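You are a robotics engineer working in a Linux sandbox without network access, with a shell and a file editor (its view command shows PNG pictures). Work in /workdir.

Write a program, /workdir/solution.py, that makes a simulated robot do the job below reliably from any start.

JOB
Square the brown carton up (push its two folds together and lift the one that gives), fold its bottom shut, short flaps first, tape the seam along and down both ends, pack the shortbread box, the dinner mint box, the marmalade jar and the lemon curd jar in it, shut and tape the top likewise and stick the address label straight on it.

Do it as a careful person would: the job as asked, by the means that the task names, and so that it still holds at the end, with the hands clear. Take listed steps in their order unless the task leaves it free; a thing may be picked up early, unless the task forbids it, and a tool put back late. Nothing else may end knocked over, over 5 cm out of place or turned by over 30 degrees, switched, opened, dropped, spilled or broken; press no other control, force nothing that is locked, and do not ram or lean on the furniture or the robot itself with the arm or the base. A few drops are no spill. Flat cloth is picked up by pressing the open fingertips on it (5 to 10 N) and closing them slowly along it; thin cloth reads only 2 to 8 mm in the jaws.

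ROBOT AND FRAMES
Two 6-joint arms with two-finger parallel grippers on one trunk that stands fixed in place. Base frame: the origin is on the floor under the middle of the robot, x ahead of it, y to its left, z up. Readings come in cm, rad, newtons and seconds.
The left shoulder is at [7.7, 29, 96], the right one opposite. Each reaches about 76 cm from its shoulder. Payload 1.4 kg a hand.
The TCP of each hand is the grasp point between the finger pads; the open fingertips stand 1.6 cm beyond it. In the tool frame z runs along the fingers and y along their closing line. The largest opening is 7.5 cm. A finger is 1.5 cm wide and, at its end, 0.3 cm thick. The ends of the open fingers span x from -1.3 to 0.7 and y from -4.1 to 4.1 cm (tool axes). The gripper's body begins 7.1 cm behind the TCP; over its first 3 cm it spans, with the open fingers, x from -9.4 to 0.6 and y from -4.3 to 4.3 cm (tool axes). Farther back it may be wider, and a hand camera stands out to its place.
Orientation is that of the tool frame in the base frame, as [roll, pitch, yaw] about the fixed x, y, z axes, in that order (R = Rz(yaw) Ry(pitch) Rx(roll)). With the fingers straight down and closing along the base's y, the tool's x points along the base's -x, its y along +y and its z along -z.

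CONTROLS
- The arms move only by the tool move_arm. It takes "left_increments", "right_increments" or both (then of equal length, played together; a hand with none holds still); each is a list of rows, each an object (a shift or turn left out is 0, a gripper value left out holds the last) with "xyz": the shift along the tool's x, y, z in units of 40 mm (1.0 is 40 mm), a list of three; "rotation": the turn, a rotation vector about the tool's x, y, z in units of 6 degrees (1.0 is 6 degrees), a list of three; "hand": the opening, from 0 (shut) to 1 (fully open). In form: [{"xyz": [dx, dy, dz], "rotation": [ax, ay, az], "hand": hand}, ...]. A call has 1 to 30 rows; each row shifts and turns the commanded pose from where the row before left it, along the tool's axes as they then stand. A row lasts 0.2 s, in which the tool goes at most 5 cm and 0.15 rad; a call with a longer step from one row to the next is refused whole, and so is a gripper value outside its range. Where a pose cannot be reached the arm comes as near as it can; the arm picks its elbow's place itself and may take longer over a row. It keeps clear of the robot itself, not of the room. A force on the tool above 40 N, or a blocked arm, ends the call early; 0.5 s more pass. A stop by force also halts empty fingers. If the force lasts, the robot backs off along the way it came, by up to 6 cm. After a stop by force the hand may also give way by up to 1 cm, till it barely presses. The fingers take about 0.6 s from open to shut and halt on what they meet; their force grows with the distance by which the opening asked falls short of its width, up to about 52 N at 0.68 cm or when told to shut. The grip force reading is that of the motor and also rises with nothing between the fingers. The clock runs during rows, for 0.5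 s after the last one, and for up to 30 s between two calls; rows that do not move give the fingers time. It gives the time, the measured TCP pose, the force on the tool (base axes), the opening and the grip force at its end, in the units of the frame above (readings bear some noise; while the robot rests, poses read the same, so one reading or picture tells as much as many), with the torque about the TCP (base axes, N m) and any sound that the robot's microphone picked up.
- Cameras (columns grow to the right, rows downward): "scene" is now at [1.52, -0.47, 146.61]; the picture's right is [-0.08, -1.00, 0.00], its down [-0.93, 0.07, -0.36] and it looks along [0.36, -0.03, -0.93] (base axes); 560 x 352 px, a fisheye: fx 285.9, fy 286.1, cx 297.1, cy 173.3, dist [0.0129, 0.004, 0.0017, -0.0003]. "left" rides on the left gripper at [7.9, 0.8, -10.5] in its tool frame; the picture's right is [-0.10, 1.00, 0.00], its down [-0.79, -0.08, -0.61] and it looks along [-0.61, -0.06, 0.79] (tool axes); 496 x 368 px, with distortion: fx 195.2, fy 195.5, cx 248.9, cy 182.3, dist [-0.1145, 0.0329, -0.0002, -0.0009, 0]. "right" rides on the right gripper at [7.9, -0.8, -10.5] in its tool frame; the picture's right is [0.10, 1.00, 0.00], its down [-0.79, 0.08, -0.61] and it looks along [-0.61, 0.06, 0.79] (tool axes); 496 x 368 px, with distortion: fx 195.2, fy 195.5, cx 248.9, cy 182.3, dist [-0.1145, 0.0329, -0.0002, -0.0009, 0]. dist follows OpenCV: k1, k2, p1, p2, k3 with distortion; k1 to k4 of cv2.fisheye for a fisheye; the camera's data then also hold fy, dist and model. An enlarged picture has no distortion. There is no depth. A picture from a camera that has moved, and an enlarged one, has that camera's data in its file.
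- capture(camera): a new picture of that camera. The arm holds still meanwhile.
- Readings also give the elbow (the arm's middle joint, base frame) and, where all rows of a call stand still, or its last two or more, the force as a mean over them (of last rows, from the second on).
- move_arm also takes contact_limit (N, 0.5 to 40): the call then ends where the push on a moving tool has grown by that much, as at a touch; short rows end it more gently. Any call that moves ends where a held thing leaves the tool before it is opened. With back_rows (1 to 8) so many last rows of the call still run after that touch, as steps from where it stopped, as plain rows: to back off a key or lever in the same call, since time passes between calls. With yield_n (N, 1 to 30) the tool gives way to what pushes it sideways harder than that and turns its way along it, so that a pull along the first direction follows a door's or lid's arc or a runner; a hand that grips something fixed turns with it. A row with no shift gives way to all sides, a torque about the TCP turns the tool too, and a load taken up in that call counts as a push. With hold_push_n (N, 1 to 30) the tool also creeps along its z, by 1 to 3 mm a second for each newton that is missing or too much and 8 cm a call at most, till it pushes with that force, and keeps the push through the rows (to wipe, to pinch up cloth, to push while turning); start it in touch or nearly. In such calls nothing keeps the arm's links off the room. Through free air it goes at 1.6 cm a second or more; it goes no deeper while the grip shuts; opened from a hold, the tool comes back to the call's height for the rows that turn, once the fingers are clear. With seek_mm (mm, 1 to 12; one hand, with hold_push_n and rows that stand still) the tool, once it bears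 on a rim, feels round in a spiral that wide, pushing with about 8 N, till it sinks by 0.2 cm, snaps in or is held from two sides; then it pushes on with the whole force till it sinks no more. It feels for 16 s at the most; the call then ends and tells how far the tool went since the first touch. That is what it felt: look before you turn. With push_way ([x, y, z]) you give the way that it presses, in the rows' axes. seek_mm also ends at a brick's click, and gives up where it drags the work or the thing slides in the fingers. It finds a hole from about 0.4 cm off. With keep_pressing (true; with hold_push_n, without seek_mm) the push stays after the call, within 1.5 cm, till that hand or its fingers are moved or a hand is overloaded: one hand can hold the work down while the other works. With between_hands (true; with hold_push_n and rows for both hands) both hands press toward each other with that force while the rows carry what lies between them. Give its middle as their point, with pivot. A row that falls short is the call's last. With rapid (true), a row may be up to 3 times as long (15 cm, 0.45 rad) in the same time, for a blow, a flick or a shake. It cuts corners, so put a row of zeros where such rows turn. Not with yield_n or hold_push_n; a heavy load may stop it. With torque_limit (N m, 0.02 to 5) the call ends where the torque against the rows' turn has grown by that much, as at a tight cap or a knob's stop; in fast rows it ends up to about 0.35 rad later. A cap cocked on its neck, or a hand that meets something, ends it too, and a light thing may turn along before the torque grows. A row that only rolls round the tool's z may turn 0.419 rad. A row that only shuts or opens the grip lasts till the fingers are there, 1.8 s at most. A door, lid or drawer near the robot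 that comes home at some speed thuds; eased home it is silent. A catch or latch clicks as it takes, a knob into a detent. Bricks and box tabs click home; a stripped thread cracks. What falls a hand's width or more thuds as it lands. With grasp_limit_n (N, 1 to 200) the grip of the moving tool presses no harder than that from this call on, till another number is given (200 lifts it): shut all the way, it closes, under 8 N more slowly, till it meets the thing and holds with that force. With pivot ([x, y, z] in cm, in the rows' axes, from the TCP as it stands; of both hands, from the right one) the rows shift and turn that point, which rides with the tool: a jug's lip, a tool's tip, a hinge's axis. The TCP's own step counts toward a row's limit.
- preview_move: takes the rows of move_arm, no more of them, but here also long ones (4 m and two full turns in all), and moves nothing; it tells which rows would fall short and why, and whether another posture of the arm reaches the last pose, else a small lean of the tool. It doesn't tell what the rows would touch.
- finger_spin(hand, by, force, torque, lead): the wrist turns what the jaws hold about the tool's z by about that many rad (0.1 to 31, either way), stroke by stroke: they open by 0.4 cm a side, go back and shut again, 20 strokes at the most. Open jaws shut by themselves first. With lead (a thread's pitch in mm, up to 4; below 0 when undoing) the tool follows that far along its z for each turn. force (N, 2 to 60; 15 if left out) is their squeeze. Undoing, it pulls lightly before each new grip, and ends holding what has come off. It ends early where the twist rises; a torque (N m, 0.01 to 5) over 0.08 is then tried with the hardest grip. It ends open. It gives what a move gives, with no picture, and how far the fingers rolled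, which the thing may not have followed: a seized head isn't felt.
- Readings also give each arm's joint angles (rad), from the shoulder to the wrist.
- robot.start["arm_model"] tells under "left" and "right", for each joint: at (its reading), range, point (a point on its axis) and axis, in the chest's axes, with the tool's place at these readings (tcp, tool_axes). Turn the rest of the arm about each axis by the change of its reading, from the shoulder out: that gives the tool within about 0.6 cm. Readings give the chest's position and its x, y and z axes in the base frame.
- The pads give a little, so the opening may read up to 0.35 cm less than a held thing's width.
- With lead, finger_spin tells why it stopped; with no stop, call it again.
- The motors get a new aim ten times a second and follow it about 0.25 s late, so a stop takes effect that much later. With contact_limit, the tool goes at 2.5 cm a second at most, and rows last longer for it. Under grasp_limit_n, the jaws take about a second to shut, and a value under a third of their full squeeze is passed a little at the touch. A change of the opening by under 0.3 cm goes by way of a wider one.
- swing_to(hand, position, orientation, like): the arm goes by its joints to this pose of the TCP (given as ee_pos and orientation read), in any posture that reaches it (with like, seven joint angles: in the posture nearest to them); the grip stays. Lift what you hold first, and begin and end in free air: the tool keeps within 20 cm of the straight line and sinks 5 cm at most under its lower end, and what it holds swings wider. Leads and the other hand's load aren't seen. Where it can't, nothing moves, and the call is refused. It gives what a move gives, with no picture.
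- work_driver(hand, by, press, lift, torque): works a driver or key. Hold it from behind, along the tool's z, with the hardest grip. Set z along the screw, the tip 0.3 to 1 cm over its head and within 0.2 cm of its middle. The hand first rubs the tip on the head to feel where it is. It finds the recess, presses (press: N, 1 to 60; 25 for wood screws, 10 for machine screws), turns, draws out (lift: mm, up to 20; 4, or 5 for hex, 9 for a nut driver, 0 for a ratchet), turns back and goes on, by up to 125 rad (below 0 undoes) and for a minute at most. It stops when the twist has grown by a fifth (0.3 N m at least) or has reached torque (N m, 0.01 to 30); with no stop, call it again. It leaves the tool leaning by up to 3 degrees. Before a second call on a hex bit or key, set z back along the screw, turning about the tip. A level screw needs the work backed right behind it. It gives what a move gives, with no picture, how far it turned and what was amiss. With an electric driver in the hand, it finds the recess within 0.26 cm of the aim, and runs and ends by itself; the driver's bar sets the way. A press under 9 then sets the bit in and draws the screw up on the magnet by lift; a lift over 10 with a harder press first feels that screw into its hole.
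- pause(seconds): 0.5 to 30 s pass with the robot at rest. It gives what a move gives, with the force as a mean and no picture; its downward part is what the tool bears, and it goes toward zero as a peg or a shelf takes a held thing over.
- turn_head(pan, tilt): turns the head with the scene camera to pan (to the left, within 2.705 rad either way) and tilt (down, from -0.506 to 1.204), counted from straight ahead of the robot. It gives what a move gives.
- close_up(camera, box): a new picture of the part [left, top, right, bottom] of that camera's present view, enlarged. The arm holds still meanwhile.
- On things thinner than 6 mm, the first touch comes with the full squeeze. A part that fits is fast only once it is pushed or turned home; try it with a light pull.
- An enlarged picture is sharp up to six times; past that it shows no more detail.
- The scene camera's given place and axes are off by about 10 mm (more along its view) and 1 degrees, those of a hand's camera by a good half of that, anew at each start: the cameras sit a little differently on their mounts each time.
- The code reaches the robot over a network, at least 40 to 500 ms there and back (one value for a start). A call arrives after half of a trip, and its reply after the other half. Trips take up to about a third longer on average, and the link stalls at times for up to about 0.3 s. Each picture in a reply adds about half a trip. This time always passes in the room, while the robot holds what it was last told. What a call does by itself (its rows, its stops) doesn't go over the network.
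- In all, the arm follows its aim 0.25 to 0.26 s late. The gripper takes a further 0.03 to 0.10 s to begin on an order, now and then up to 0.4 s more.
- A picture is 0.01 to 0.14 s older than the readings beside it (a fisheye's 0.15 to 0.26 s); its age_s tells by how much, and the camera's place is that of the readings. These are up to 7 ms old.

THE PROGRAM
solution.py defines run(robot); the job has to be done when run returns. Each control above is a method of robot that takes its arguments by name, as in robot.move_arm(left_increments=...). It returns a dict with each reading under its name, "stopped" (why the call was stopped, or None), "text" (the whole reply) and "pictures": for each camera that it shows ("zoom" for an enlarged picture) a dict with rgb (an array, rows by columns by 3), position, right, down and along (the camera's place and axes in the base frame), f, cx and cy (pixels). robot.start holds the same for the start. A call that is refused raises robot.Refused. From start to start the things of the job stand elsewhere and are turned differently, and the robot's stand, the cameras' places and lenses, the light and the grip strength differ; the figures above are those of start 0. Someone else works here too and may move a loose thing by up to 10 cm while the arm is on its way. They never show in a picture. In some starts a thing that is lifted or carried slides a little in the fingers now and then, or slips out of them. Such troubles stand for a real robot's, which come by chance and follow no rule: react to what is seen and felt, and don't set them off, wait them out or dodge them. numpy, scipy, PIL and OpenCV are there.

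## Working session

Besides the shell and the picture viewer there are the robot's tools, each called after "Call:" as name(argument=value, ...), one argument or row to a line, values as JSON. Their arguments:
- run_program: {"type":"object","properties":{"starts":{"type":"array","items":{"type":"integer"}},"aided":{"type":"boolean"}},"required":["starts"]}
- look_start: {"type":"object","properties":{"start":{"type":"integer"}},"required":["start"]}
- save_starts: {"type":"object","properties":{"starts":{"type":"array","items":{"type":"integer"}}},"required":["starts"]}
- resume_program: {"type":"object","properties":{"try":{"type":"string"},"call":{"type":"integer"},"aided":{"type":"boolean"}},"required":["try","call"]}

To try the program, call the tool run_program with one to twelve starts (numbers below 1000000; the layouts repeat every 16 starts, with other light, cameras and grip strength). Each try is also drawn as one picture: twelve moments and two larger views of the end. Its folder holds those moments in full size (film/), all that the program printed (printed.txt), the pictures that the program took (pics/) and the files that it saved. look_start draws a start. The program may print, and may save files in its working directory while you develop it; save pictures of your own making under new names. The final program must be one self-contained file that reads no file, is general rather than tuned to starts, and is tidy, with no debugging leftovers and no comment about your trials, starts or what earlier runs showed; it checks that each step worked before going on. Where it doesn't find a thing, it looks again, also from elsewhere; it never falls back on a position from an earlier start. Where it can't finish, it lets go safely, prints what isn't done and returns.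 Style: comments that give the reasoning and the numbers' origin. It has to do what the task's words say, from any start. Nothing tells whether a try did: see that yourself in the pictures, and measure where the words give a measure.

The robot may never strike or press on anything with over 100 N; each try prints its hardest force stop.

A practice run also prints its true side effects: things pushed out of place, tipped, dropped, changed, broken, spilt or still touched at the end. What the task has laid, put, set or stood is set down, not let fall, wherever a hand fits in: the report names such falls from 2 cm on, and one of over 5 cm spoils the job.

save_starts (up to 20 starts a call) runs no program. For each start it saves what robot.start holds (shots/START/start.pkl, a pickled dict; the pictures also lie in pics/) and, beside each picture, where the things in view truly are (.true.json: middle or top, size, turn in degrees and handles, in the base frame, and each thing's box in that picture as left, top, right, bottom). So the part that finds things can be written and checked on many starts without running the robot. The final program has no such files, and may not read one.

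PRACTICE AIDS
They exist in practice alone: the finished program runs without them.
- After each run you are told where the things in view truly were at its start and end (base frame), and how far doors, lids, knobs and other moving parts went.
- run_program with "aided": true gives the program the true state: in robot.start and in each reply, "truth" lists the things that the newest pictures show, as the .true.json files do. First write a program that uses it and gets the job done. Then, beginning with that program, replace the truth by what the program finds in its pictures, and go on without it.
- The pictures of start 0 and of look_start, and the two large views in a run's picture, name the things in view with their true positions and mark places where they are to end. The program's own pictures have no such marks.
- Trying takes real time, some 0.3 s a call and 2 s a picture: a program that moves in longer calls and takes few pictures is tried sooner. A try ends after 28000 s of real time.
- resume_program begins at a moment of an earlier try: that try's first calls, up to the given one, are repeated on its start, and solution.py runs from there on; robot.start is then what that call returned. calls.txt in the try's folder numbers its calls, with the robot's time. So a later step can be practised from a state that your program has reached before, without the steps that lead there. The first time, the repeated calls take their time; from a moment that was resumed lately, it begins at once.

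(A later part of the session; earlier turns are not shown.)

View /workdir/runs/002_start1/pics/000_scene.png

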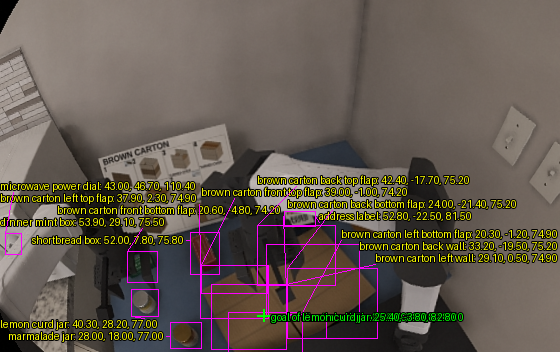

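```bash
cd /workdir; mkdir -p tools tmp; cat > tools/tab.py <<'E'
import json,pickle,glob
import numpy as np
for s in range(16):
    th={}
    for c in ['scene','left','right']:
        for t in json.load(open(f'shots/{s}/pics/000_{c}.true.json'))['things']:
            th[t['name']]=t
    d=pickle.load(open(f'shots/{s}/start.pkl','rb'))
    print('==',s,d['left_ee_pos'],d['right_ee_pos'],d['head pan, tilt'],d['chest position'])
    for n,t in sorted(th.items()):
        if 'flap' in n: continue
        print('   ',n,{k:v for k,v in t.items() if k not in('name','box','moves','shut_open','tilt')})
E
python3 tools/tab.py
```

```text
== 0 [30.44, 13.66, 97.34] [27.71, -44.0, 97.03] [-0.077, 1.201] [0.01, -0.01, 96.01]
    address label {'centre': [68.5, -23.5, 81.5], 'size': [7.6, 11.4, 0.0], 'yaw': -90.0, 'foot_top_z': [81.4, 81.6]}
    brown carton back wall {'centre': [47.5, -17.0, 75.2], 'axis': [-1.0, 0.0, 0.0], 'pivot': [47.5, -29.0, 75.0], 'now': 178.0}
    brown carton inside {'top': [43.0, 0.0, 82.8], 'size': [22.8, 15.8], 'yaw': -90.0}
    brown carton left wall {'centre': [47.5, 3.5, 74.9], 'axis': [-1.0, 0.0, 0.0], 'pivot': [47.5, -5.0, 75.0], 'now': 2.0}
    dinner mint box {'centre': [66.2, -5.2, 75.5], 'size': [9.0, 4.5, 3.0], 'yaw': 116.0, 'foot_top_z': [74.0, 77.0]}
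    lemon curd jar {'centre': [41.6, 35.6, 77.0], 'size': [5.2, 5.2, 6.0], 'yaw': -94.0, 'foot_top_z': [74.0, 80.0]}
    marmalade jar {'centre': [49.9, 34.3, 77.0], 'size': [5.2, 5.2, 6.0], 'yaw': 111.0, 'foot_top_z': [74.0, 80.0]}
    microwave power dial {'centre': [58.0, 46.6, 110.4], 'handles': [[58.0, 46.6, 110.4]], 'axis': [1.0, 0.0, 0.0], 'pivot': [59.4, 46.6, 110.4], 'now': 180.0}
    microwave timer dial {'centre': [58.0, 46.6, 100.7], 'handles': [[58.0, 46.6, 100.7]], 'axis': [1.0, 0.0, 0.0], 'pivot': [59.4, 46.6, 100.7], 'now': 0.0}
    red tape gun {'centre': [51.4, -41.6, 76.9], 'size': [30.7, 12.5, 5.8], 'yaw': 10.0, 'foot_top_z': [74.0, 79.8], 'handles': [[42.5, -44.9, 76.9]]}
    shortbread box {'centre': [65.5, 14.0, 75.8], 'size': [11.0, 5.0, 3.6], 'yaw': 95.0, 'foot_top_z': [74.0, 77.6]}
== 1 [33.22, 21.28, 97.3] [26.47, -6.54, 97.3] [-0.389, 0.782] [0.01, 0.02, 96.01]
    address label {'centre': [52.8, -22.5, 81.5], 'size': [7.6, 11.4, 0.0], 'yaw': -97.0, 'foot_top_z': [81.4, 81.6]}
    brown carton {'centre': [29.8, -2.9, 74.2], 'size': [24.0, 10.1, 0.4], 'yaw': -79.0, 'foot_top_z': [74.0, 74.3]}
    brown carton back wall {'centre': [33.2, -19.5, 75.2], 'axis': [-0.98, -0.2, 0.0], 'pivot': [35.6, -31.3, 75.0], 'now': 178.0}
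    brown carton inside {'top': [25.4, -3.8, 82.8], 'size': [22.8, 15.8], 'yaw': -79.0}
    brown carton left wall {'centre': [29.1, 0.5, 74.9], 'axis': [-0.98, -0.2, 0.0], 'pivot': [30.8, -7.8, 75.0], 'now': 2.0}
    dinner mint box {'centre': [53.9, 29.1, 75.5], 'size': [9.0, 4.5, 3.0], 'yaw': 102.0, 'foot_top_z': [74.0, 77.0]}
    lemon curd jar {'centre': [40.3, 28.2, 77.0], 'size': [5.2, 5.2, 6.0], 'yaw': -79.0, 'foot_top_z': [74.0, 80.0]}
    marmalade jar {'centre': [28.0, 18.0, 77.0], 'size': [5.2, 5.2, 6.0], 'yaw': -62.0, 'foot_top_z': [74.0, 80.0]}
    microwave power dial {'centre': [43.0, 46.7, 110.4], 'handles': [[43.0, 46.7, 110.4]], 'axis': [1.0, 0.0, 0.0], 'pivot': [44.4, 46.7, 110.4], 'now': 180.0}
    shortbread box {'centre': [52.0, 7.8, 75.8], 'size': [11.0, 5.0, 3.6], 'yaw': 9.0, 'foot_top_z': [74.0, 77.6]}
== 2 [27.25, 44.64, 97.05] [34.45, -19.26, 97.26] [0.127, 1.11] [0.0, -0.01, 95.99]
    address label {'centre': [59.4, -34.4, 81.5], 'size': [7.6, 11.4, 0.0], 'yaw': -74.0, 'foot_top_z': [81.4, 81.6]}
    brown carton {'centre': [33.3, -10.4, 74.2], 'size': [24.0, 10.1, 0.4], 'yaw': -95.0, 'foot_top_z': [74.0, 74.3]}
    brown carton back wall {'centre': [31.8, -27.3, 75.2], 'axis': [-1.0, 0.09, 0.0], 'pivot': [30.7, -39.3, 75.0], 'now': 178.0}
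    brown carton inside {'top': [28.9, -10.0, 82.8], 'size': [22.8, 15.8], 'yaw': -95.0}
    brown carton left wall {'centre': [33.6, -6.9, 74.9], 'axis': [-1.0, 0.09, 0.0], 'pivot': [32.9, -15.4, 75.0], 'now': 2.0}
    dinner mint box {'centre': [51.0, 4.6, 75.5], 'size': [9.0, 4.5, 3.0], 'yaw': 162.0, 'foot_top_z': [74.0, 77.0]}
    lemon curd jar {'centre': [39.3, 24.4, 77.0], 'size': [5.2, 5.2, 6.0], 'yaw': 80.0, 'foot_top_z': [74.0, 80.0]}
    marmalade jar {'centre': [31.3, 9.2, 77.0], 'size': [5.2, 5.2, 6.0], 'yaw': -65.0, 'foot_top_z': [74.0, 80.0]}
    microwave power dial {'centre': [48.0, 36.6, 110.4], 'handles': [[48.0, 36.6, 110.4]], 'axis': [1.0, 0.0, 0.0], 'pivot': [49.4, 36.6, 110.4], 'now': 180.0}
    microwave timer dial {'centre': [48.0, 36.6, 100.7], 'handles': [[48.0, 36.6, 100.7]], 'axis': [1.0, 0.0, 0.0], 'pivot': [49.4, 36.6, 100.7], 'now': 0.0}
    shortbread box {'centre': [48.2, 17.4, 75.8], 'size': [11.0, 5.0, 3.6], 'yaw': -81.0, 'foot_top_z': [74.0, 77.6]}
== 3 [31.33, 11.08, 97.37] [30.83, -12.09, 97.35] [-0.045, 0.88] [-0.01, -0.01, 96.01]
    address label {'centre': [67.1, -29.1, 81.5], 'size': [7.6, 11.4, 0.0], 'yaw': -84.0, 'foot_top_z': [81.4, 81.6]}
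    brown carton back wall {'centre': [41.1, -24.2, 75.2], 'axis': [-0.99, 0.15, 0.0], 'pivot': [39.4, -36.0, 75.0], 'now': 178.0}
    brown carton inside {'top': [39.2, -6.7, 82.8], 'size': [22.8, 15.8], 'yaw': -98.0}
    brown carton left wall {'centre': [44.2, -3.9, 74.9], 'axis': [-0.99, 0.15, 0.0], 'pivot': [42.9, -12.3, 75.0], 'now': 2.0}
    dinner mint box {'centre': [63.6, 9.5, 75.5], 'size': [9.0, 4.5, 3.0], 'yaw': 110.0, 'foot_top_z': [74.0, 77.0]}
    lemon curd jar {'centre': [40.1, 25.6, 77.0], 'size': [5.2, 5.2, 6.0], 'yaw': 11.0, 'foot_top_z': [74.0, 80.0]}
    marmalade jar {'centre': [58.4, 21.0, 77.0], 'size': [5.2, 5.2, 6.0], 'yaw': 179.0, 'foot_top_z': [74.0, 80.0]}
    microwave power dial {'centre': [53.0, 41.7, 110.4], 'handles': [[53.0, 41.7, 110.4]], 'axis': [1.0, 0.0, 0.0], 'pivot': [54.4, 41.7, 110.4], 'now': 180.0}
    microwave timer dial {'centre': [53.0, 41.7, 100.7], 'handles': [[53.0, 41.7, 100.7]], 'axis': [1.0, 0.0, 0.0], 'pivot': [54.4, 41.7, 100.7], 'now': 0.0}
    shortbread box {'centre': [39.6, 16.0, 75.8], 'size': [11.0, 5.0, 3.6], 'yaw': 178.0, 'foot_top_z': [74.0, 77.6]}
== 4 [33.94, 19.65, 97.34] [25.1, -10.5, 102.34] [-0.007, 1.045] [-0.01, -0.01, 96.0]
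    address label {'centre': [58.9, -28.2, 81.5], 'size': [7.6, 11.4, 0.0], 'yaw': -85.0, 'foot_top_z': [81.4, 81.6]}
    brown carton {'centre': [29.4, -4.1, 74.2], 'size': [24.0, 10.1, 0.4], 'yaw': -89.0, 'foot_top_z': [74.0, 74.3]}
    brown carton back wall {'centre': [29.6, -21.0, 75.2], 'axis': [-1.0, -0.01, 0.0], 'pivot': [29.7, -33.0, 75.0], 'now': 178.0}
    brown carton inside {'top': [24.9, -4.1, 82.8], 'size': [22.8, 15.8], 'yaw': -89.0}
    brown carton left wall {'centre': [29.4, -0.5, 74.9], 'axis': [-1.0, -0.01, 0.0], 'pivot': [29.4, -9.0, 75.0], 'now': 2.0}
    dinner mint box {'centre': [56.4, -5.9, 75.5], 'size': [9.0, 4.5, 3.0], 'yaw': 73.0, 'foot_top_z': [74.0, 77.0]}
    lemon curd jar {'centre': [28.7, 21.1, 77.0], 'size': [5.2, 5.2, 6.0], 'yaw': -16.0, 'foot_top_z': [74.0, 80.0]}
    marmalade jar {'centre': [45.8, 24.8, 77.0], 'size': [5.2, 5.2, 6.0], 'yaw': -80.0, 'foot_top_z': [74.0, 80.0]}
    microwave timer dial {'centre': [43.0, 41.7, 100.7], 'handles': [[43.0, 41.7, 100.7]], 'axis': [1.0, 0.0, 0.0], 'pivot': [44.4, 41.7, 100.7], 'now': 0.0}
    shortbread box {'centre': [37.1, 20.9, 75.8], 'size': [11.0, 5.0, 3.6], 'yaw': 102.0, 'foot_top_z': [74.0, 77.6]}
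== 5 [29.34, 41.61, 101.66] [22.12, -50.33, 102.12] [-0.134, 1.201] [-0.0, -0.0, 96.0]
    address label {'centre': [58.1, -38.3, 81.5], 'size': [7.6, 11.4, 0.0], 'yaw': -103.0, 'foot_top_z': [81.4, 81.6]}
    brown carton {'centre': [40.7, -13.1, 74.2], 'size': [24.0, 10.1, 0.4], 'yaw': -108.0, 'foot_top_z': [74.0, 74.3]}
    brown carton back wall {'centre': [35.4, -29.2, 75.2], 'axis': [-0.95, 0.31, 0.0], 'pivot': [31.7, -40.6, 75.0], 'now': 178.0}
    brown carton inside {'top': [36.5, -11.7, 82.8], 'size': [22.8, 15.8], 'yaw': -108.0}
    brown carton right wall {'centre': [34.3, -32.6, 74.5], 'axis': [-0.95, 0.31, 0.0], 'pivot': [37.0, -24.5, 74.3], 'now': 2.0}
    dinner mint box {'centre': [59.6, -24.6, 75.5], 'size': [9.0, 4.5, 3.0], 'yaw': 108.0, 'foot_top_z': [74.0, 77.0]}
    lemon curd jar {'centre': [45.8, 7.7, 77.0], 'size': [5.2, 5.2, 6.0], 'yaw': -3.0, 'foot_top_z': [74.0, 80.0]}
    marmalade jar {'centre': [31.9, 11.4, 77.0], 'size': [5.2, 5.2, 6.0], 'yaw': 9.0, 'foot_top_z': [74.0, 80.0]}
    microwave door {'centre': [50.8, 54.6, 105.1], 'handles': [[45.6, 40.1, 105.1]], 'axis': [0.0, 0.0, -1.0], 'pivot': [49.4, 71.8, 104.5], 'now': 0.0}
    microwave power dial {'centre': [48.0, 31.6, 110.4], 'handles': [[48.0, 31.6, 110.4]], 'axis': [1.0, 0.0, 0.0], 'pivot': [49.4, 31.6, 110.4], 'now': 180.0}
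    microwave timer dial {'centre': [48.0, 31.6, 100.7], 'handles': [[48.0, 31.6, 100.7]], 'axis': [1.0, 0.0, 0.0], 'pivot': [49.4, 31.6, 100.7], 'now': 0.0}
    red tape gun {'centre': [44.4, -57.5, 76.9], 'size': [30.7, 12.5, 5.8], 'yaw': -8.0, 'foot_top_z': [74.0, 79.8], 'handles': [[34.9, -57.9, 76.9]]}
    shortbread box {'centre': [57.0, 5.1, 75.8], 'size': [11.0, 5.0, 3.6], 'yaw': -64.0, 'foot_top_z': [74.0, 77.6]}
    top sink unit drawer {'centre': [54.6, 54.5, 78.8], 'handles': [[29.8, 54.5, 80.5]], 'axis': [-1.0, 0.0, 0.0], 'now': 0.0}
== 6 [24.25, 48.7, 97.23] [31.81, -10.03, 97.23] [0.208, 1.201] [0.0, -0.0, 96.0]
    address label {'centre': [63.5, -23.5, 81.5], 'size': [7.6, 11.4, 0.0], 'yaw': -90.0, 'foot_top_z': [81.4, 81.6]}
    brown carton {'centre': [42.5, 0.0, 74.2], 'size': [24.0, 10.1, 0.4], 'yaw': -90.0, 'foot_top_z': [74.0, 74.3]}
    brown carton back wall {'centre': [42.5, -17.0, 75.2], 'axis': [-1.0, 0.0, 0.0], 'pivot': [42.5, -29.0, 75.0], 'now': 178.0}
    brown carton inside {'top': [38.0, 0.0, 82.8], 'size': [22.8, 15.8], 'yaw': -90.0}
    brown carton left wall {'centre': [42.5, 3.5, 74.9], 'axis': [-1.0, 0.0, 0.0], 'pivot': [42.5, -5.0, 75.0], 'now': 2.0}
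    dinner mint box {'centre': [62.2, 9.3, 75.5], 'size': [9.0, 4.5, 3.0], 'yaw': -116.0, 'foot_top_z': [74.0, 77.0]}
    lemon curd jar {'centre': [50.6, 20.5, 77.0], 'size': [5.2, 5.2, 6.0], 'yaw': 170.0, 'foot_top_z': [74.0, 80.0]}
    marmalade jar {'centre': [32.8, 25.0, 77.0], 'size': [5.2, 5.2, 6.0], 'yaw': 98.0, 'foot_top_z': [74.0, 80.0]}
    microwave power dial {'centre': [53.0, 46.6, 110.4], 'handles': [[53.0, 46.6, 110.4]], 'axis': [1.0, 0.0, 0.0], 'pivot': [54.4, 46.6, 110.4], 'now': 180.0}
    microwave timer dial {'centre': [53.0, 46.6, 100.7], 'handles': [[53.0, 46.6, 100.7]], 'axis': [1.0, 0.0, 0.0], 'pivot': [54.4, 46.6, 100.7], 'now': 0.0}
    shortbread box {'centre': [60.8, 22.1, 75.8], 'size': [11.0, 5.0, 3.6], 'yaw': -116.0, 'foot_top_z': [74.0, 77.6]}
== 7 [31.57, 10.7, 97.34] [28.64, -17.06, 100.73] [0.204, 0.969] [0.02, -0.0, 96.0]
    address label {'centre': [61.4, -34.0, 81.5], 'size': [7.6, 11.4, 0.0], 'yaw': -65.0, 'foot_top_z': [81.4, 81.6]}
    brown carton {'centre': [41.8, -10.0, 74.2], 'size': [24.0, 10.1, 0.4], 'yaw': -106.0, 'foot_top_z': [74.0, 74.3]}
    brown carton back wall {'centre': [37.0, -26.3, 75.2], 'axis': [-0.96, 0.28, 0.0], 'pivot': [33.6, -37.8, 75.0], 'now': 178.0}
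    brown carton inside {'top': [37.5, -8.7, 82.8], 'size': [22.8, 15.8], 'yaw': -106.0}
    brown carton left wall {'centre': [42.7, -6.6, 74.9], 'axis': [-0.96, 0.28, 0.0], 'pivot': [40.4, -14.8, 75.0], 'now': 2.0}
    dinner mint box {'centre': [57.5, 5.3, 75.5], 'size': [9.0, 4.5, 3.0], 'yaw': -15.0, 'foot_top_z': [74.0, 77.0]}
    lemon curd jar {'centre': [28.1, 23.0, 77.0], 'size': [5.2, 5.2, 6.0], 'yaw': 54.0, 'foot_top_z': [74.0, 80.0]}
    marmalade jar {'centre': [30.9, 12.4, 77.0], 'size': [5.2, 5.2, 6.0], 'yaw': 31.0, 'foot_top_z': [74.0, 80.0]}
    microwave power dial {'centre': [48.0, 36.6, 110.4], 'handles': [[48.0, 36.6, 110.4]], 'axis': [1.0, 0.0, 0.0], 'pivot': [49.4, 36.6, 110.4], 'now': 180.0}
    microwave timer dial {'centre': [48.0, 36.6, 100.7], 'handles': [[48.0, 36.6, 100.7]], 'axis': [1.0, 0.0, 0.0], 'pivot': [49.4, 36.6, 100.7], 'now': 0.0}
    shortbread box {'centre': [55.0, 19.0, 75.8], 'size': [11.0, 5.0, 3.6], 'yaw': 16.0, 'foot_top_z': [74.0, 77.6]}
== 8 [28.2, 42.96, 97.25] [29.08, -16.48, 102.36] [-0.087, 1.154] [-0.01, 0.02, 95.99]
    address label {'centre': [56.0, -30.7, 81.5], 'size': [7.6, 11.4, 0.0], 'yaw': -93.0, 'foot_top_z': [81.4, 81.6]}
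    brown carton {'centre': [35.3, -14.3, 74.2], 'size': [24.0, 10.1, 0.4], 'yaw': -98.0, 'foot_top_z': [74.0, 74.3]}
    brown carton back wall {'centre': [32.8, -31.1, 75.2], 'axis': [-0.99, 0.14, 0.0], 'pivot': [31.1, -43.0, 75.0], 'now': 178.0}
    brown carton inside {'top': [30.9, -13.6, 82.8], 'size': [22.8, 15.8], 'yaw': -98.0}
    brown carton left wall {'centre': [35.8, -10.8, 74.9], 'axis': [-0.99, 0.14, 0.0], 'pivot': [34.6, -19.2, 75.0], 'now': 2.0}
    dinner mint box {'centre': [61.3, 3.0, 75.5], 'size': [9.0, 4.5, 3.0], 'yaw': 109.0, 'foot_top_z': [74.0, 77.0]}
    lemon curd jar {'centre': [38.2, 23.3, 77.0], 'size': [5.2, 5.2, 6.0], 'yaw': -166.0, 'foot_top_z': [74.0, 80.0]}
    marmalade jar {'centre': [27.5, 12.2, 77.0], 'size': [5.2, 5.2, 6.0], 'yaw': -143.0, 'foot_top_z': [74.0, 80.0]}
    microwave door {'centre': [50.8, 59.6, 105.1], 'handles': [[45.6, 45.1, 105.1]], 'axis': [0.0, 0.0, -1.0], 'pivot': [49.4, 76.8, 104.5], 'now': 0.0}
    microwave power dial {'centre': [48.0, 36.7, 110.4], 'handles': [[48.0, 36.7, 110.4]], 'axis': [1.0, 0.0, 0.0], 'pivot': [49.4, 36.7, 110.4], 'now': 180.0}
    microwave timer dial {'centre': [48.0, 36.7, 100.7], 'handles': [[48.0, 36.7, 100.7]], 'axis': [1.0, 0.0, 0.0], 'pivot': [49.4, 36.7, 100.7], 'now': 0.0}
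    shortbread box {'centre': [44.1, 5.9, 75.8], 'size': [11.0, 5.0, 3.6], 'yaw': -19.0, 'foot_top_z': [74.0, 77.6]}
== 9 [30.15, 14.28, 101.74] [25.27, -10.11, 101.4] [0.243, 0.787] [0.02, 0.0, 95.99]
    address label {'centre': [73.9, -23.4, 81.5], 'size': [7.6, 11.4, 0.0], 'yaw': -104.0, 'foot_top_z': [81.4, 81.6]}
    brown carton {'centre': [47.4, -2.8, 74.2], 'size': [24.0, 10.1, 0.4], 'yaw': -80.0, 'foot_top_z': [74.0, 74.3]}
    brown carton back wall {'centre': [50.4, -19.6, 75.2], 'axis': [-0.99, -0.17, 0.0], 'pivot': [52.4, -31.4, 75.0], 'now': 178.0}
    brown carton inside {'top': [43.1, -3.6, 82.8], 'size': [22.8, 15.8], 'yaw': -80.0}
    brown carton left wall {'centre': [46.8, 0.6, 74.9], 'axis': [-0.99, -0.17, 0.0], 'pivot': [48.3, -7.7, 75.0], 'now': 2.0}
    dinner mint box {'centre': [67.1, 5.6, 75.5], 'size': [9.0, 4.5, 3.0], 'yaw': 171.0, 'foot_top_z': [74.0, 77.0]}
    lemon curd jar {'centre': [34.8, 21.2, 77.0], 'size': [5.2, 5.2, 6.0], 'yaw': -93.0, 'foot_top_z': [74.0, 80.0]}
    marmalade jar {'centre': [39.3, 28.6, 77.0], 'size': [5.2, 5.2, 6.0], 'yaw': -175.0, 'foot_top_z': [74.0, 80.0]}
    microwave power dial {'centre': [58.0, 46.7, 110.4], 'handles': [[58.0, 46.7, 110.4]], 'axis': [1.0, 0.0, 0.0], 'pivot': [59.4, 46.7, 110.4], 'now': 180.0}
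    microwave timer dial {'centre': [58.0, 46.7, 100.7], 'handles': [[58.0, 46.7, 100.7]], 'axis': [1.0, 0.0, 0.0], 'pivot': [59.4, 46.7, 100.7], 'now': 0.0}
    shortbread box {'centre': [63.1, 19.0, 75.8], 'size': [11.0, 5.0, 3.6], 'yaw': -41.0, 'foot_top_z': [74.0, 77.6]}
== 10 [27.33, 44.54, 100.26] [34.11, -19.7, 97.26] [0.438, 1.133] [-0.0, 0.01, 96.01]
    address label {'centre': [64.0, -31.9, 81.5], 'size': [7.6, 11.4, 0.0], 'yaw': -90.0, 'foot_top_z': [81.4, 81.6]}
    brown carton {'centre': [42.5, -12.5, 74.2], 'size': [24.0, 10.1, 0.4], 'yaw': -98.0, 'foot_top_z': [74.0, 74.3]}
    brown carton back wall {'centre': [40.2, -29.3, 75.2], 'axis': [-0.99, 0.14, 0.0], 'pivot': [38.5, -41.2, 75.0], 'now': 178.0}
    brown carton inside {'top': [38.1, -11.9, 82.8], 'size': [22.8, 15.8], 'yaw': -98.0}
    brown carton left wall {'centre': [42.9, -9.0, 74.9], 'axis': [-0.99, 0.14, 0.0], 'pivot': [41.8, -17.4, 75.0], 'now': 2.0}
    dinner mint box {'centre': [42.0, 9.6, 75.5], 'size': [9.0, 4.5, 3.0], 'yaw': 129.0, 'foot_top_z': [74.0, 77.0]}
    lemon curd jar {'centre': [53.0, 10.5, 77.0], 'size': [5.2, 5.2, 6.0], 'yaw': -72.0, 'foot_top_z': [74.0, 80.0]}
    marmalade jar {'centre': [54.5, 21.1, 77.0], 'size': [5.2, 5.2, 6.0], 'yaw': -25.0, 'foot_top_z': [74.0, 80.0]}
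    microwave power dial {'centre': [53.0, 36.6, 110.4], 'handles': [[53.0, 36.6, 110.4]], 'axis': [1.0, 0.0, 0.0], 'pivot': [54.4, 36.6, 110.4], 'now': 180.0}
    microwave timer dial {'centre': [53.0, 36.6, 100.7], 'handles': [[53.0, 36.6, 100.7]], 'axis': [1.0, 0.0, 0.0], 'pivot': [54.4, 36.6, 100.7], 'now': 0.0}
    shortbread box {'centre': [28.6, 17.6, 75.8], 'size': [11.0, 5.0, 3.6], 'yaw': 97.0, 'foot_top_z': [74.0, 77.6]}
== 11 [28.44, 43.16, 100.68] [34.05, -19.91, 97.25] [-0.361, 1.201] [-0.0, -0.01, 96.02]
    address label {'centre': [61.2, -34.6, 81.5], 'size': [7.6, 11.4, 0.0], 'yaw': -88.0, 'foot_top_z': [81.4, 81.6]}
    brown carton {'centre': [34.1, -9.7, 74.2], 'size': [24.0, 10.1, 0.4], 'yaw': -94.0, 'foot_top_z': [74.0, 74.3]}
    brown carton back wall {'centre': [33.0, -26.6, 75.2], 'axis': [-1.0, 0.07, 0.0], 'pivot': [32.2, -38.6, 75.0], 'now': 178.0}
    brown carton inside {'top': [29.6, -9.4, 82.8], 'size': [22.8, 15.8], 'yaw': -94.0}
    brown carton left wall {'centre': [34.3, -6.2, 74.9], 'axis': [-1.0, 0.07, 0.0], 'pivot': [33.8, -14.7, 75.0], 'now': 2.0}
    dinner mint box {'centre': [55.0, -18.7, 75.5], 'size': [9.0, 4.5, 3.0], 'yaw': -160.0, 'foot_top_z': [74.0, 77.0]}
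    lemon curd jar {'centre': [38.4, 19.2, 77.0], 'size': [5.2, 5.2, 6.0], 'yaw': 102.0, 'foot_top_z': [74.0, 80.0]}
    marmalade jar {'centre': [50.3, 8.7, 77.0], 'size': [5.2, 5.2, 6.0], 'yaw': -68.0, 'foot_top_z': [74.0, 80.0]}
    microwave power dial {'centre': [48.0, 36.6, 110.4], 'handles': [[48.0, 36.6, 110.4]], 'axis': [1.0, 0.0, 0.0], 'pivot': [49.4, 36.6, 110.4], 'now': 180.0}
    microwave timer dial {'centre': [48.0, 36.6, 100.7], 'handles': [[48.0, 36.6, 100.7]], 'axis': [1.0, 0.0, 0.0], 'pivot': [49.4, 36.6, 100.7], 'now': 0.0}
    shortbread box {'centre': [25.5, 15.2, 75.8], 'size': [11.0, 5.0, 3.6], 'yaw': 85.0, 'foot_top_z': [74.0, 77.6]}
== 12 [29.47, 40.92, 97.15] [29.27, -26.44, 102.14] [0.086, 1.14] [-0.01, -0.01, 96.01]
    address label {'centre': [67.6, -37.8, 81.5], 'size': [7.6, 11.4, 0.0], 'yaw': -102.0, 'foot_top_z': [81.4, 81.6]}
    brown carton {'centre': [49.1, -18.9, 74.2], 'size': [24.0, 10.1, 0.4], 'yaw': -109.0, 'foot_top_z': [74.0, 74.3]}
    brown carton back wall {'centre': [43.5, -35.0, 75.2], 'axis': [-0.94, 0.33, 0.0], 'pivot': [39.6, -46.3, 75.0], 'now': 178.0}
    brown carton inside {'top': [44.9, -17.4, 82.8], 'size': [22.8, 15.8], 'yaw': -109.0}
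    brown carton left wall {'centre': [50.3, -15.6, 74.9], 'axis': [-0.94, 0.33, 0.0], 'pivot': [47.5, -23.6, 75.0], 'now': 2.0}
    dinner mint box {'centre': [69.6, -26.2, 75.5], 'size': [9.0, 4.5, 3.0], 'yaw': -175.0, 'foot_top_z': [74.0, 77.0]}
    lemon curd jar {'centre': [44.4, 5.9, 77.0], 'size': [5.2, 5.2, 6.0], 'yaw': -15.0, 'foot_top_z': [74.0, 80.0]}
    marmalade jar {'centre': [68.9, 3.4, 77.0], 'size': [5.2, 5.2, 6.0], 'yaw': -113.0, 'foot_top_z': [74.0, 80.0]}
    microwave door {'centre': [60.8, 54.6, 105.1], 'handles': [[55.6, 40.1, 105.1]], 'axis': [0.0, 0.0, -1.0], 'pivot': [59.4, 71.8, 104.5], 'now': 0.0}
    microwave power dial {'centre': [58.0, 31.6, 110.4], 'handles': [[58.0, 31.6, 110.4]], 'axis': [1.0, 0.0, 0.0], 'pivot': [59.4, 31.6, 110.4], 'now': 180.0}
    microwave timer dial {'centre': [58.0, 31.6, 100.7], 'handles': [[58.0, 31.6, 100.7]], 'axis': [1.0, 0.0, 0.0], 'pivot': [59.4, 31.6, 100.7], 'now': 0.0}
    shortbread box {'centre': [58.0, 8.3, 75.8], 'size': [11.0, 5.0, 3.6], 'yaw': -62.0, 'foot_top_z': [74.0, 77.6]}
== 13 [26.26, 46.68, 100.96] [31.15, -11.87, 97.28] [0.321, 0.827] [-0.01, -0.0, 95.99]
    address label {'centre': [63.5, -28.5, 81.5], 'size': [7.6, 11.4, 0.0], 'yaw': -90.0, 'foot_top_z': [81.4, 81.6]}
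    brown carton {'centre': [42.5, -5.0, 74.2], 'size': [24.0, 10.1, 0.4], 'yaw': -90.0, 'foot_top_z': [74.0, 74.3]}
    brown carton back wall {'centre': [42.5, -22.0, 75.2], 'axis': [-1.0, 0.0, 0.0], 'pivot': [42.5, -34.0, 75.0], 'now': 178.0}
    brown carton inside {'top': [38.0, -5.0, 82.8], 'size': [22.8, 15.8], 'yaw': -90.0}
    brown carton left wall {'centre': [42.5, -1.5, 74.9], 'axis': [-1.0, 0.0, 0.0], 'pivot': [42.5, -10.0, 75.0], 'now': 2.0}
    dinner mint box {'centre': [65.8, -5.0, 75.5], 'size': [9.0, 4.5, 3.0], 'yaw': -11.0, 'foot_top_z': [74.0, 77.0]}
    lemon curd jar {'centre': [41.0, 27.8, 77.0], 'size': [5.2, 5.2, 6.0], 'yaw': -74.0, 'foot_top_z': [74.0, 80.0]}
    marmalade jar {'centre': [62.7, 18.8, 77.0], 'size': [5.2, 5.2, 6.0], 'yaw': 77.0, 'foot_top_z': [74.0, 80.0]}
    microwave power dial {'centre': [53.0, 41.7, 110.4], 'handles': [[53.0, 41.7, 110.4]], 'axis': [1.0, 0.0, 0.0], 'pivot': [54.4, 41.7, 110.4], 'now': 180.0}
    microwave timer dial {'centre': [53.0, 41.7, 100.7], 'handles': [[53.0, 41.7, 100.7]], 'axis': [1.0, 0.0, 0.0], 'pivot': [54.4, 41.7, 100.7], 'now': 0.0}
    shortbread box {'centre': [48.6, 15.2, 75.8], 'size': [11.0, 5.0, 3.6], 'yaw': 42.0, 'foot_top_z': [74.0, 77.6]}
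== 14 [25.84, 46.9, 97.16] [25.75, -9.25, 102.52] [-0.356, 0.621] [-0.01, -0.0, 96.03]
    address label {'centre': [68.1, -33.0, 81.5], 'size': [7.6, 11.4, 0.0], 'yaw': -80.0, 'foot_top_z': [81.4, 81.6]}
    brown carton {'centre': [41.8, -2.8, 74.2], 'size': [24.0, 10.1, 0.4], 'yaw': -89.0, 'foot_top_z': [74.0, 74.3]}
    brown carton back wall {'centre': [42.0, -19.8, 75.2], 'axis': [-1.0, -0.01, 0.0], 'pivot': [42.1, -31.8, 75.0], 'now': 178.0}
    brown carton inside {'top': [37.3, -2.9, 82.8], 'size': [22.8, 15.8], 'yaw': -89.0}
    brown carton left wall {'centre': [41.8, 0.7, 74.9], 'axis': [-1.0, -0.01, 0.0], 'pivot': [41.9, -7.8, 75.0], 'now': 2.0}
    dinner mint box {'centre': [61.7, 4.0, 75.5], 'size': [9.0, 4.5, 3.0], 'yaw': -103.0, 'foot_top_z': [74.0, 77.0]}
    lemon curd jar {'centre': [42.0, 14.7, 77.0], 'size': [5.2, 5.2, 6.0], 'yaw': -13.0, 'foot_top_z': [74.0, 80.0]}
    marmalade jar {'centre': [69.4, 22.1, 77.0], 'size': [5.2, 5.2, 6.0], 'yaw': 16.0, 'foot_top_z': [74.0, 80.0]}
    microwave door {'centre': [60.8, 59.6, 105.1], 'handles': [[55.6, 45.1, 105.1]], 'axis': [0.0, 0.0, -1.0], 'pivot': [59.4, 76.8, 104.5], 'now': 0.0}
    microwave power dial {'centre': [58.0, 36.6, 110.4], 'handles': [[58.0, 36.6, 110.4]], 'axis': [1.0, 0.0, 0.0], 'pivot': [59.4, 36.6, 110.4], 'now': 180.0}
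    microwave timer dial {'centre': [58.0, 36.6, 100.7], 'handles': [[58.0, 36.6, 100.7]], 'axis': [1.0, 0.0, 0.0], 'pivot': [59.4, 36.6, 100.7], 'now': 0.0}
    shortbread box {'centre': [55.4, 18.1, 75.8], 'size': [11.0, 5.0, 3.6], 'yaw': -160.0, 'foot_top_z': [74.0, 77.6]}
== 15 [31.94, 9.66, 97.31] [34.4, -19.5, 97.26] [-0.358, 0.93] [0.01, 0.0, 96.0]
    address label {'centre': [64.2, -31.6, 81.5], 'size': [7.6, 11.4, 0.0], 'yaw': -92.0, 'foot_top_z': [81.4, 81.6]}
    brown carton back wall {'centre': [40.7, -29.8, 75.2], 'axis': [-0.99, 0.14, 0.0], 'pivot': [39.0, -41.7, 75.0], 'now': 178.0}
    brown carton inside {'top': [38.7, -12.4, 82.8], 'size': [22.8, 15.8], 'yaw': -98.0}
    brown carton left wall {'centre': [43.6, -9.5, 74.9], 'axis': [-0.99, 0.14, 0.0], 'pivot': [42.4, -18.0, 75.0], 'now': 2.0}
    dinner mint box {'centre': [61.8, 6.4, 75.5], 'size': [9.0, 4.5, 3.0], 'yaw': -114.0, 'foot_top_z': [74.0, 77.0]}
    lemon curd jar {'centre': [30.5, 21.3, 77.0], 'size': [5.2, 5.2, 6.0], 'yaw': 126.0, 'foot_top_z': [74.0, 80.0]}
    marmalade jar {'centre': [57.8, 18.1, 77.0], 'size': [5.2, 5.2, 6.0], 'yaw': -30.0, 'foot_top_z': [74.0, 80.0]}
    microwave power dial {'centre': [48.0, 36.6, 110.4], 'handles': [[48.0, 36.6, 110.4]], 'axis': [1.0, 0.0, 0.0], 'pivot': [49.4, 36.6, 110.4], 'now': 180.0}
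    microwave timer dial {'centre': [48.0, 36.6, 100.7], 'handles': [[48.0, 36.6, 100.7]], 'axis': [1.0, 0.0, 0.0], 'pivot': [49.4, 36.6, 100.7], 'now': 0.0}
    shortbread box {'centre': [30.9, 7.8, 75.8], 'size': [11.0, 5.0, 3.6], 'yaw': 163.0, 'foot_top_z': [74.0, 77.6]}
```

```bash
cd /workdir; python3 -c "
import pickle,numpy as np,cv2
ims=[pickle.load(open(f'shots/{s}/start.pkl','rb'))['pictures']['scene']['rgb'] for s in range(16)]
for k in range(2):
    m=np.vstack([np.hstack(ims[k*8+i*2:k*8+i*2+2]) for i in range(4)])
    cv2.imwrite(f'tmp/m{k}.png',m[:,:,::-1])
"
```

```text
(no output)
```

View /workdir/tmp/m0.png

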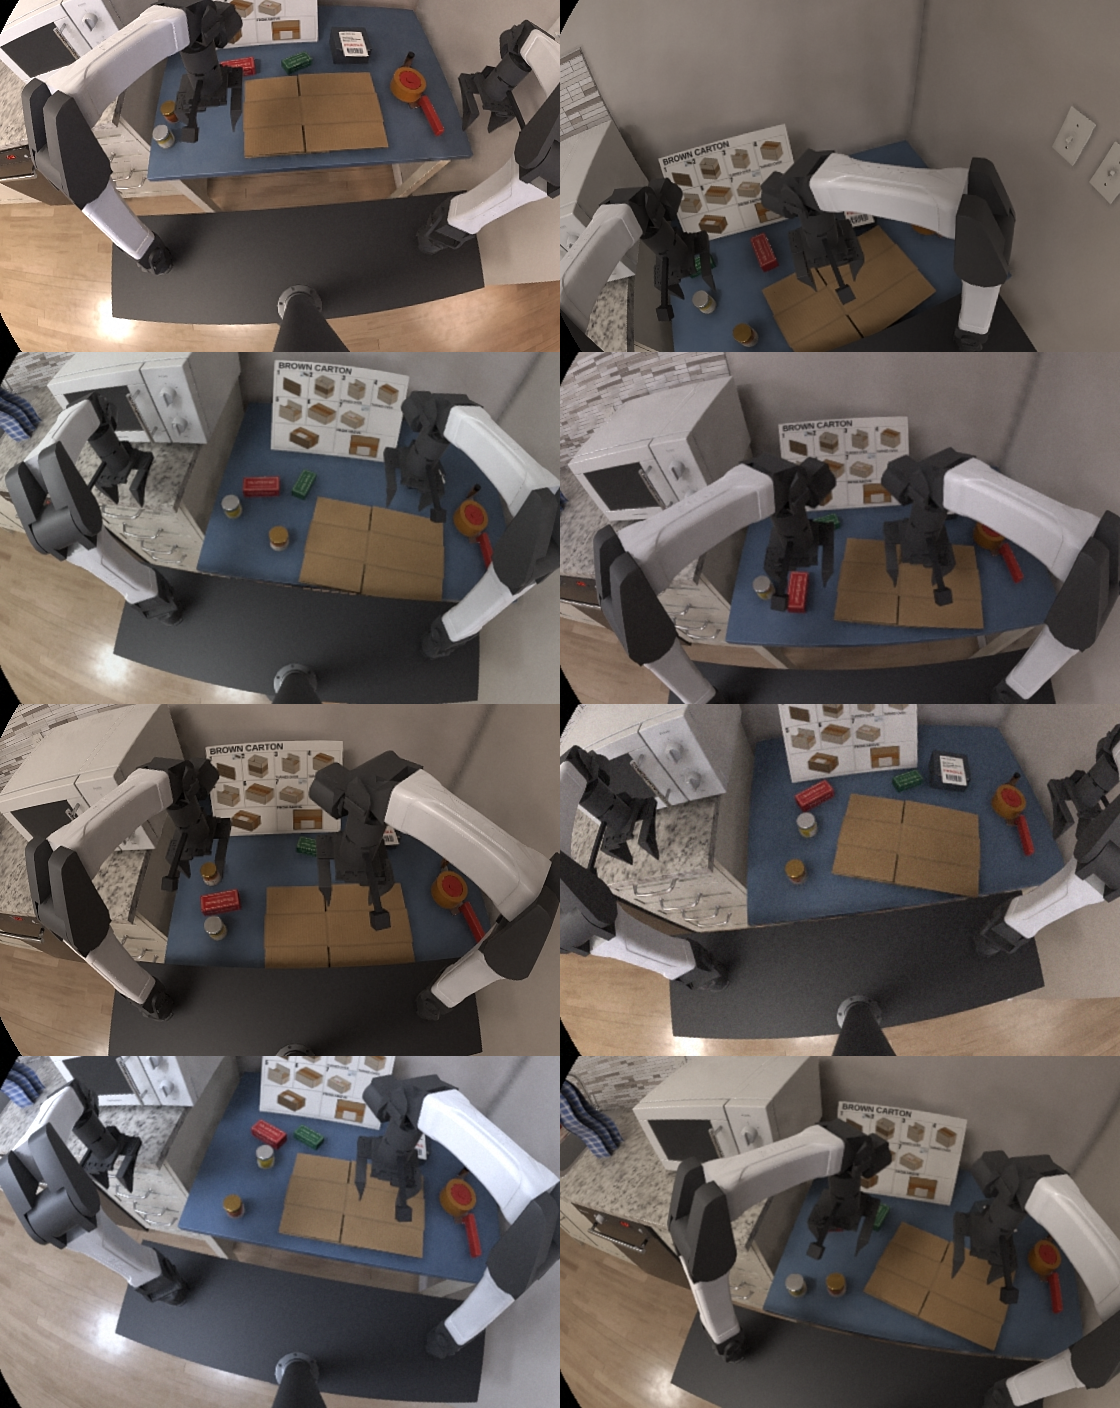

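View /workdir/tmp/m1.png

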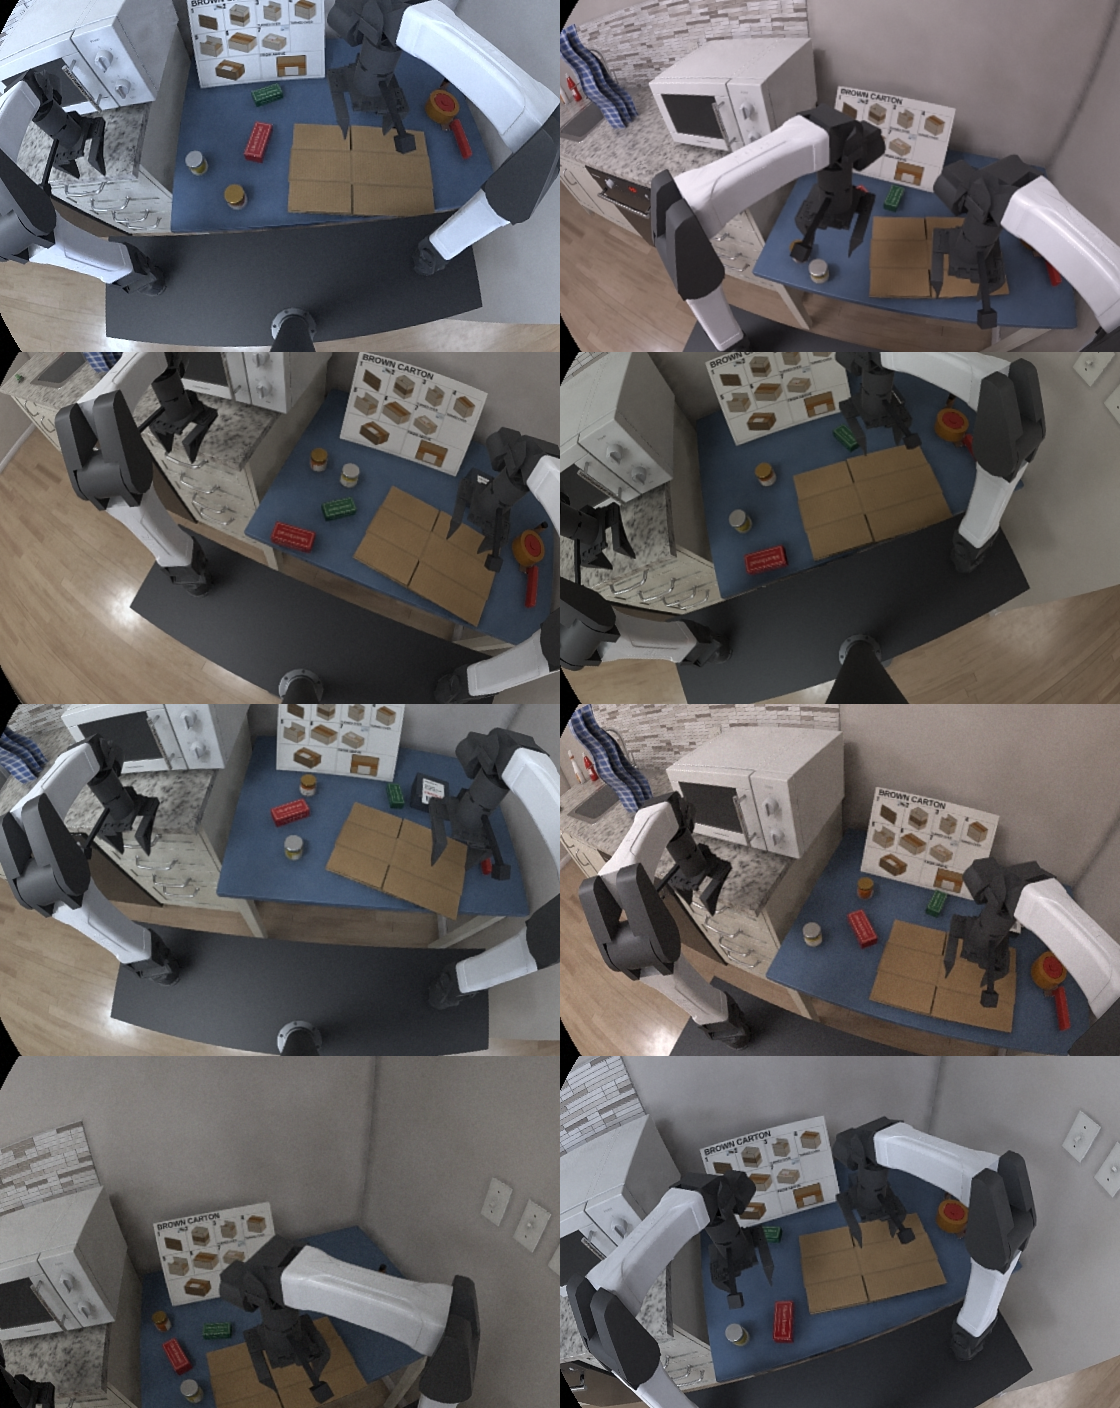

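```bash
cd /workdir; cat > solution.py <<'E'
import numpy as np
def run(robot):
    print(robot.start['text'])
    r=robot.turn_head(pan=0.0,tilt=0.85)
    print(r['text']); print(list(r.keys()), list(r['pictures'].keys()))
    r=robot.capture(camera='scene')
    print(r['text']); print(list(r.keys()))
    import json
    print(json.dumps(r.get('truth')))
    p=r['pictures']['scene']
    def proj(P):
        d=np.array(P)-p['position']; x,y,z=d@p['right'],d@p['down'],d@p['along']
        th=np.arctan2(np.hypot(x,y),z); rr=np.hypot(x,y)
        return p['cx']+p['f']*th*x/rr, p['cy']+p['f']*th*y/rr
    for P,w in [((75,-8,90),70),((75,0,95),36),((75,-16,95),36),((72,0,83),36),((72,-16,83),36),((58,-38,80),30),((44,-57,77),55),((40,-20,75),90)]:
        u,v=proj(P)
        r=robot.close_up(camera='scene',box=[int(u-w),int(v-w*.75),int(u+w),int(v+w*.75)])
        print(r['text'], {k:(v if k!='rgb' else v.shape) for k,v in r['pictures']['zoom'].items()})
E
```

```text
(no output)
```

Call:
run_program(
  starts=[5],
  aided=true,
)

```text
start 5: the program ran to its end; ended at 2 s after 10 calls; force stops 0; side effects: none; picture: runs/003_start5/film.png
truly, at the start (base frame, cm): brown carton middle [40.7, -13.1, 74.2], turned -108.0 degrees; shortbread box middle [57.0, 5.1, 75.8], turned -64.0 degrees; brown carton inside top [36.5, -11.7, 82.8], turned -108.0 degrees; dinner mint box middle [59.6, -24.6, 75.5], turned 108.0 degrees; marmalade jar middle [31.9, 11.4, 77.0], turned 9.0 degrees; lemon curd jar middle [45.8, 7.7, 77.0], turned -3.0 degrees; address label middle [58.1, -38.3, 81.5], turned -103.0 degrees; microwave timer dial middle [48.0, 31.6, 100.7], turned to 0.0 degrees (shut 0.0, open 300.0); microwave power dial middle [48.0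, 31.6, 110.4], turned to 180.0 degrees (shut 0.0, open 180.0); microwave door middle [50.8, 54.6, 105.1], turned to 0.0 degrees (shut 0.0, open 100.0); brown carton right bottom flap middle [25.8, -29.7, 74.5], turned to -0.0 degrees (shut 90.0, open 0.0); brown carton right wall middle [34.3, -32.6, 74.5], turned to 2.0 degrees (shut 90.0, open 0.0); brown carton back bottom flap middle [26.5, -26.3, 75.2], turned to 0.0 degrees (shut 90.0, open 0.0); red tape gun middle [44.4, -57.5, 76.9], turned -8.0 degrees; brown carton back wall middle [35.4, -29.2, 75.2], turned to 178.0 degrees (shut 90.0, open 0.0); top sink unit drawer middle [54.6, 54.5, 78.8], slid to 0.0 (shut 0.0, open 47.5)
truly, at the end (base frame, cm): brown carton middle [40.7, -13.1, 74.2], turned -108.0 degrees; shortbread box middle [57.0, 5.1, 75.8], turned -64.0 degrees; brown carton inside top [36.5, -11.7, 82.8], turned -108.0 degrees; dinner mint box middle [59.6, -24.6, 75.5], turned 108.0 degrees; marmalade jar middle [31.9, 11.4, 77.0], turned 9.0 degrees; lemon curd jar middle [45.8, 7.7, 77.0], turned -3.0 degrees; address label middle [58.1, -38.3, 81.5], turned -103.0 degrees; microwave timer dial middle [48.0, 31.6, 100.7], turned to 0.0 degrees (shut 0.0, open 300.0); microwave power dial middle [48.0, 31.6, 110.4], turned to 180.0 degrees (shut 0.0, open 180.0); microwave door middle [50.8, 54.6, 105.1], turned to 0.0 degrees (shut 0.0, open 100.0); brown carton right bottom flap middle [25.8, -29.7, 74.5], turned to -0.0 degrees (shut 90.0, open 0.0); brown carton right wall middle [34.3, -32.6, 74.5], turned to 2.0 degrees (shut 90.0, open 0.0); brown carton back bottom flap middle [26.5, -26.3, 75.2], turned to 0.0 degrees (shut 90.0, open 0.0); red tape gun middle [44.4, -57.5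, 76.9], turned -8.0 degrees; brown carton back wall middle [35.4, -29.2, 75.2], turned to 178.0 degrees (shut 90.0, open 0.0); top sink unit drawer middle [54.6, 54.5, 78.8], slid to 0.0 (shut 0.0, open 47.5)
truly, parts that move: microwave timer dial turns from 0 (shut) to 300 (open) degrees: 0 at the start, 0 to 0 on the way, 0 at the end; microwave power dial turns from 0 (shut) to 180 (open) degrees: 180 at the start, 180 to 180 on the way, 180 at the end; microwave door turns from 0 (shut) to 100 (open) degrees: 0 at the start, 0 to 0 on the way, 0 at the end; brown carton right bottom flap turns from 90 (shut) to 0 (open) degrees: -0 at the start, -0 to -0 on the way, -0 at the end; brown carton right wall turns from 90 (shut) to 0 (open) degrees: 2 at the start, 2 to 2 on the way, 2 at the end; brown carton back bottom flap turns from 90 (shut) to 0 (open) degrees: 0 at the start, 0 to 0 on the way, 0 at the end; brown carton back wall turns from 90 (shut) to 0 (open) degrees: 178 at the start, 178 to 178 on the way, 178 at the end; top sink unit drawer slides from 0 (shut) to 475 (open) mm: 0 at the start, 0 to 0 on the way, 0 at the end
2,  1.4925e+02]), 'right': array([-0.001, -1.   ,  0.   ]), 'down': array([-0.7509,  0.0008, -0.6604]), 'along': array([ 6.604e-01, -7.000e-04, -7.509e-01]), 'f': 1071.3, 'cx': 180.7, 'cy': 456.9, 'age_s': 0.182, 'rgb': (560, 560, 3)}
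7.31 times; it has an f, cx and cy of its own {'position': array([ 4.2200e+00, -1.0000e-02,  1.4925e+02]), 'right': array([-0.001, -1.   ,  0.   ]), 'down': array([-0.7509,  0.0008, -0.6604]), 'along': array([ 6.604e-01, -7.000e-04, -7.509e-01]), 'f': 2089.0, 'cx': 288.2, 'cy': 701.7, 'age_s': 0.168, 'rgb': (560, 560, 3)}
7.26 times; it has an f, cx and cy of its own {'position': array([ 4.2200e+00, -1.0000e-02,  1.4925e+02]), 'right': array([-0.001, -1.   ,  0.   ]), 'down': array([-0.7509,  0.0008, -0.6604]), 'along': array([ 6.604e-01, -7.000e-04, -7.509e-01]), 'f': 2075.2, 'cx': -101.2, 'cy': 706.7, 'age_s': 0.188, 'rgb': (560, 560, 3)}
7.31 times; it has an f, cx and cy of its own {'position': array([ 4.2200e+00, -1.0000e-02,  1.4925e+02]), 'right': array([-0.001, -1.   ,  0.   ]), 'down': array([-0.7509,  0.0008, -0.6604]), 'along': array([ 6.604e-01, -7.000e-04, -7.509e-01]), 'f': 2089.0, 'cx': 288.2, 'cy': 445.0, 'age_s': 0.164, 'rgb': (560, 560, 3)}
7.31 times; it has an f, cx and cy of its own {'position': array([ 4.2200e+00, -1.0000e-02,  1.4925e+02]), 'right': array([-0.001, -1.   ,  0.   ]), 'down': array([-0.7509,  0.0008, -0.6604]), 'along': array([ 6.604e-01, -7.000e-04, -7.509e-01]), 'f': 2089.0, 'cx': -74.4, 'cy': 448.7, 'age_s': 0.194, 'rgb': (560, 560, 3)}
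7.31 times; it has an f, cx and cy of its own {'position': array([ 4.2200e+00, -1.0000e-02,  1.4925e+02]), 'right': array([-0.001, -1.   ,  0.   ]), 'down': array([-0.7509,  0.0008, -0.6604]), 'along': array([ 6.604e-01, -7.000e-04, -7.509e-01]), 'f': 2089.0, 'cx': -629.7, 'cy': 149.6, 'age_s': 0.17, 'rgb': (560, 560, 3)}
3.14 times; it has an f, cx and cy of its own {'position': array([ 4.2200e+00, -1.0000e-02,  1.4925e+02]), 'right': array([-0.001, -1.   ,  0.   ]), 'down': array([-0.7509,  0.0008, -0.6604]), 'along': array([ 6.604e-01, -7.000e-04, -7.509e-01]), 'f': 897.2, 'cx': -395.5, 'cy': 61.3, 'age_s': 0.166, 'rgb': (560, 560, 3)}
2.58 times; it has an f, cx and cy of its own {'position': array([ 4.2200e+00, -1.0000e-02,  1.4925e+02]), 'right': array([-0.001, -1.   ,  0.   ]), 'down': array([-0.7509,  0.0008, -0.6604]), 'along': array([ 6.604e-01, -7.000e-04, -7.509e-01]), 'f': 736.9, 'cx': 62.0, 'cy': 42.3, 'age_s': 0.186, 'rgb': (560, 560, 3)}
```

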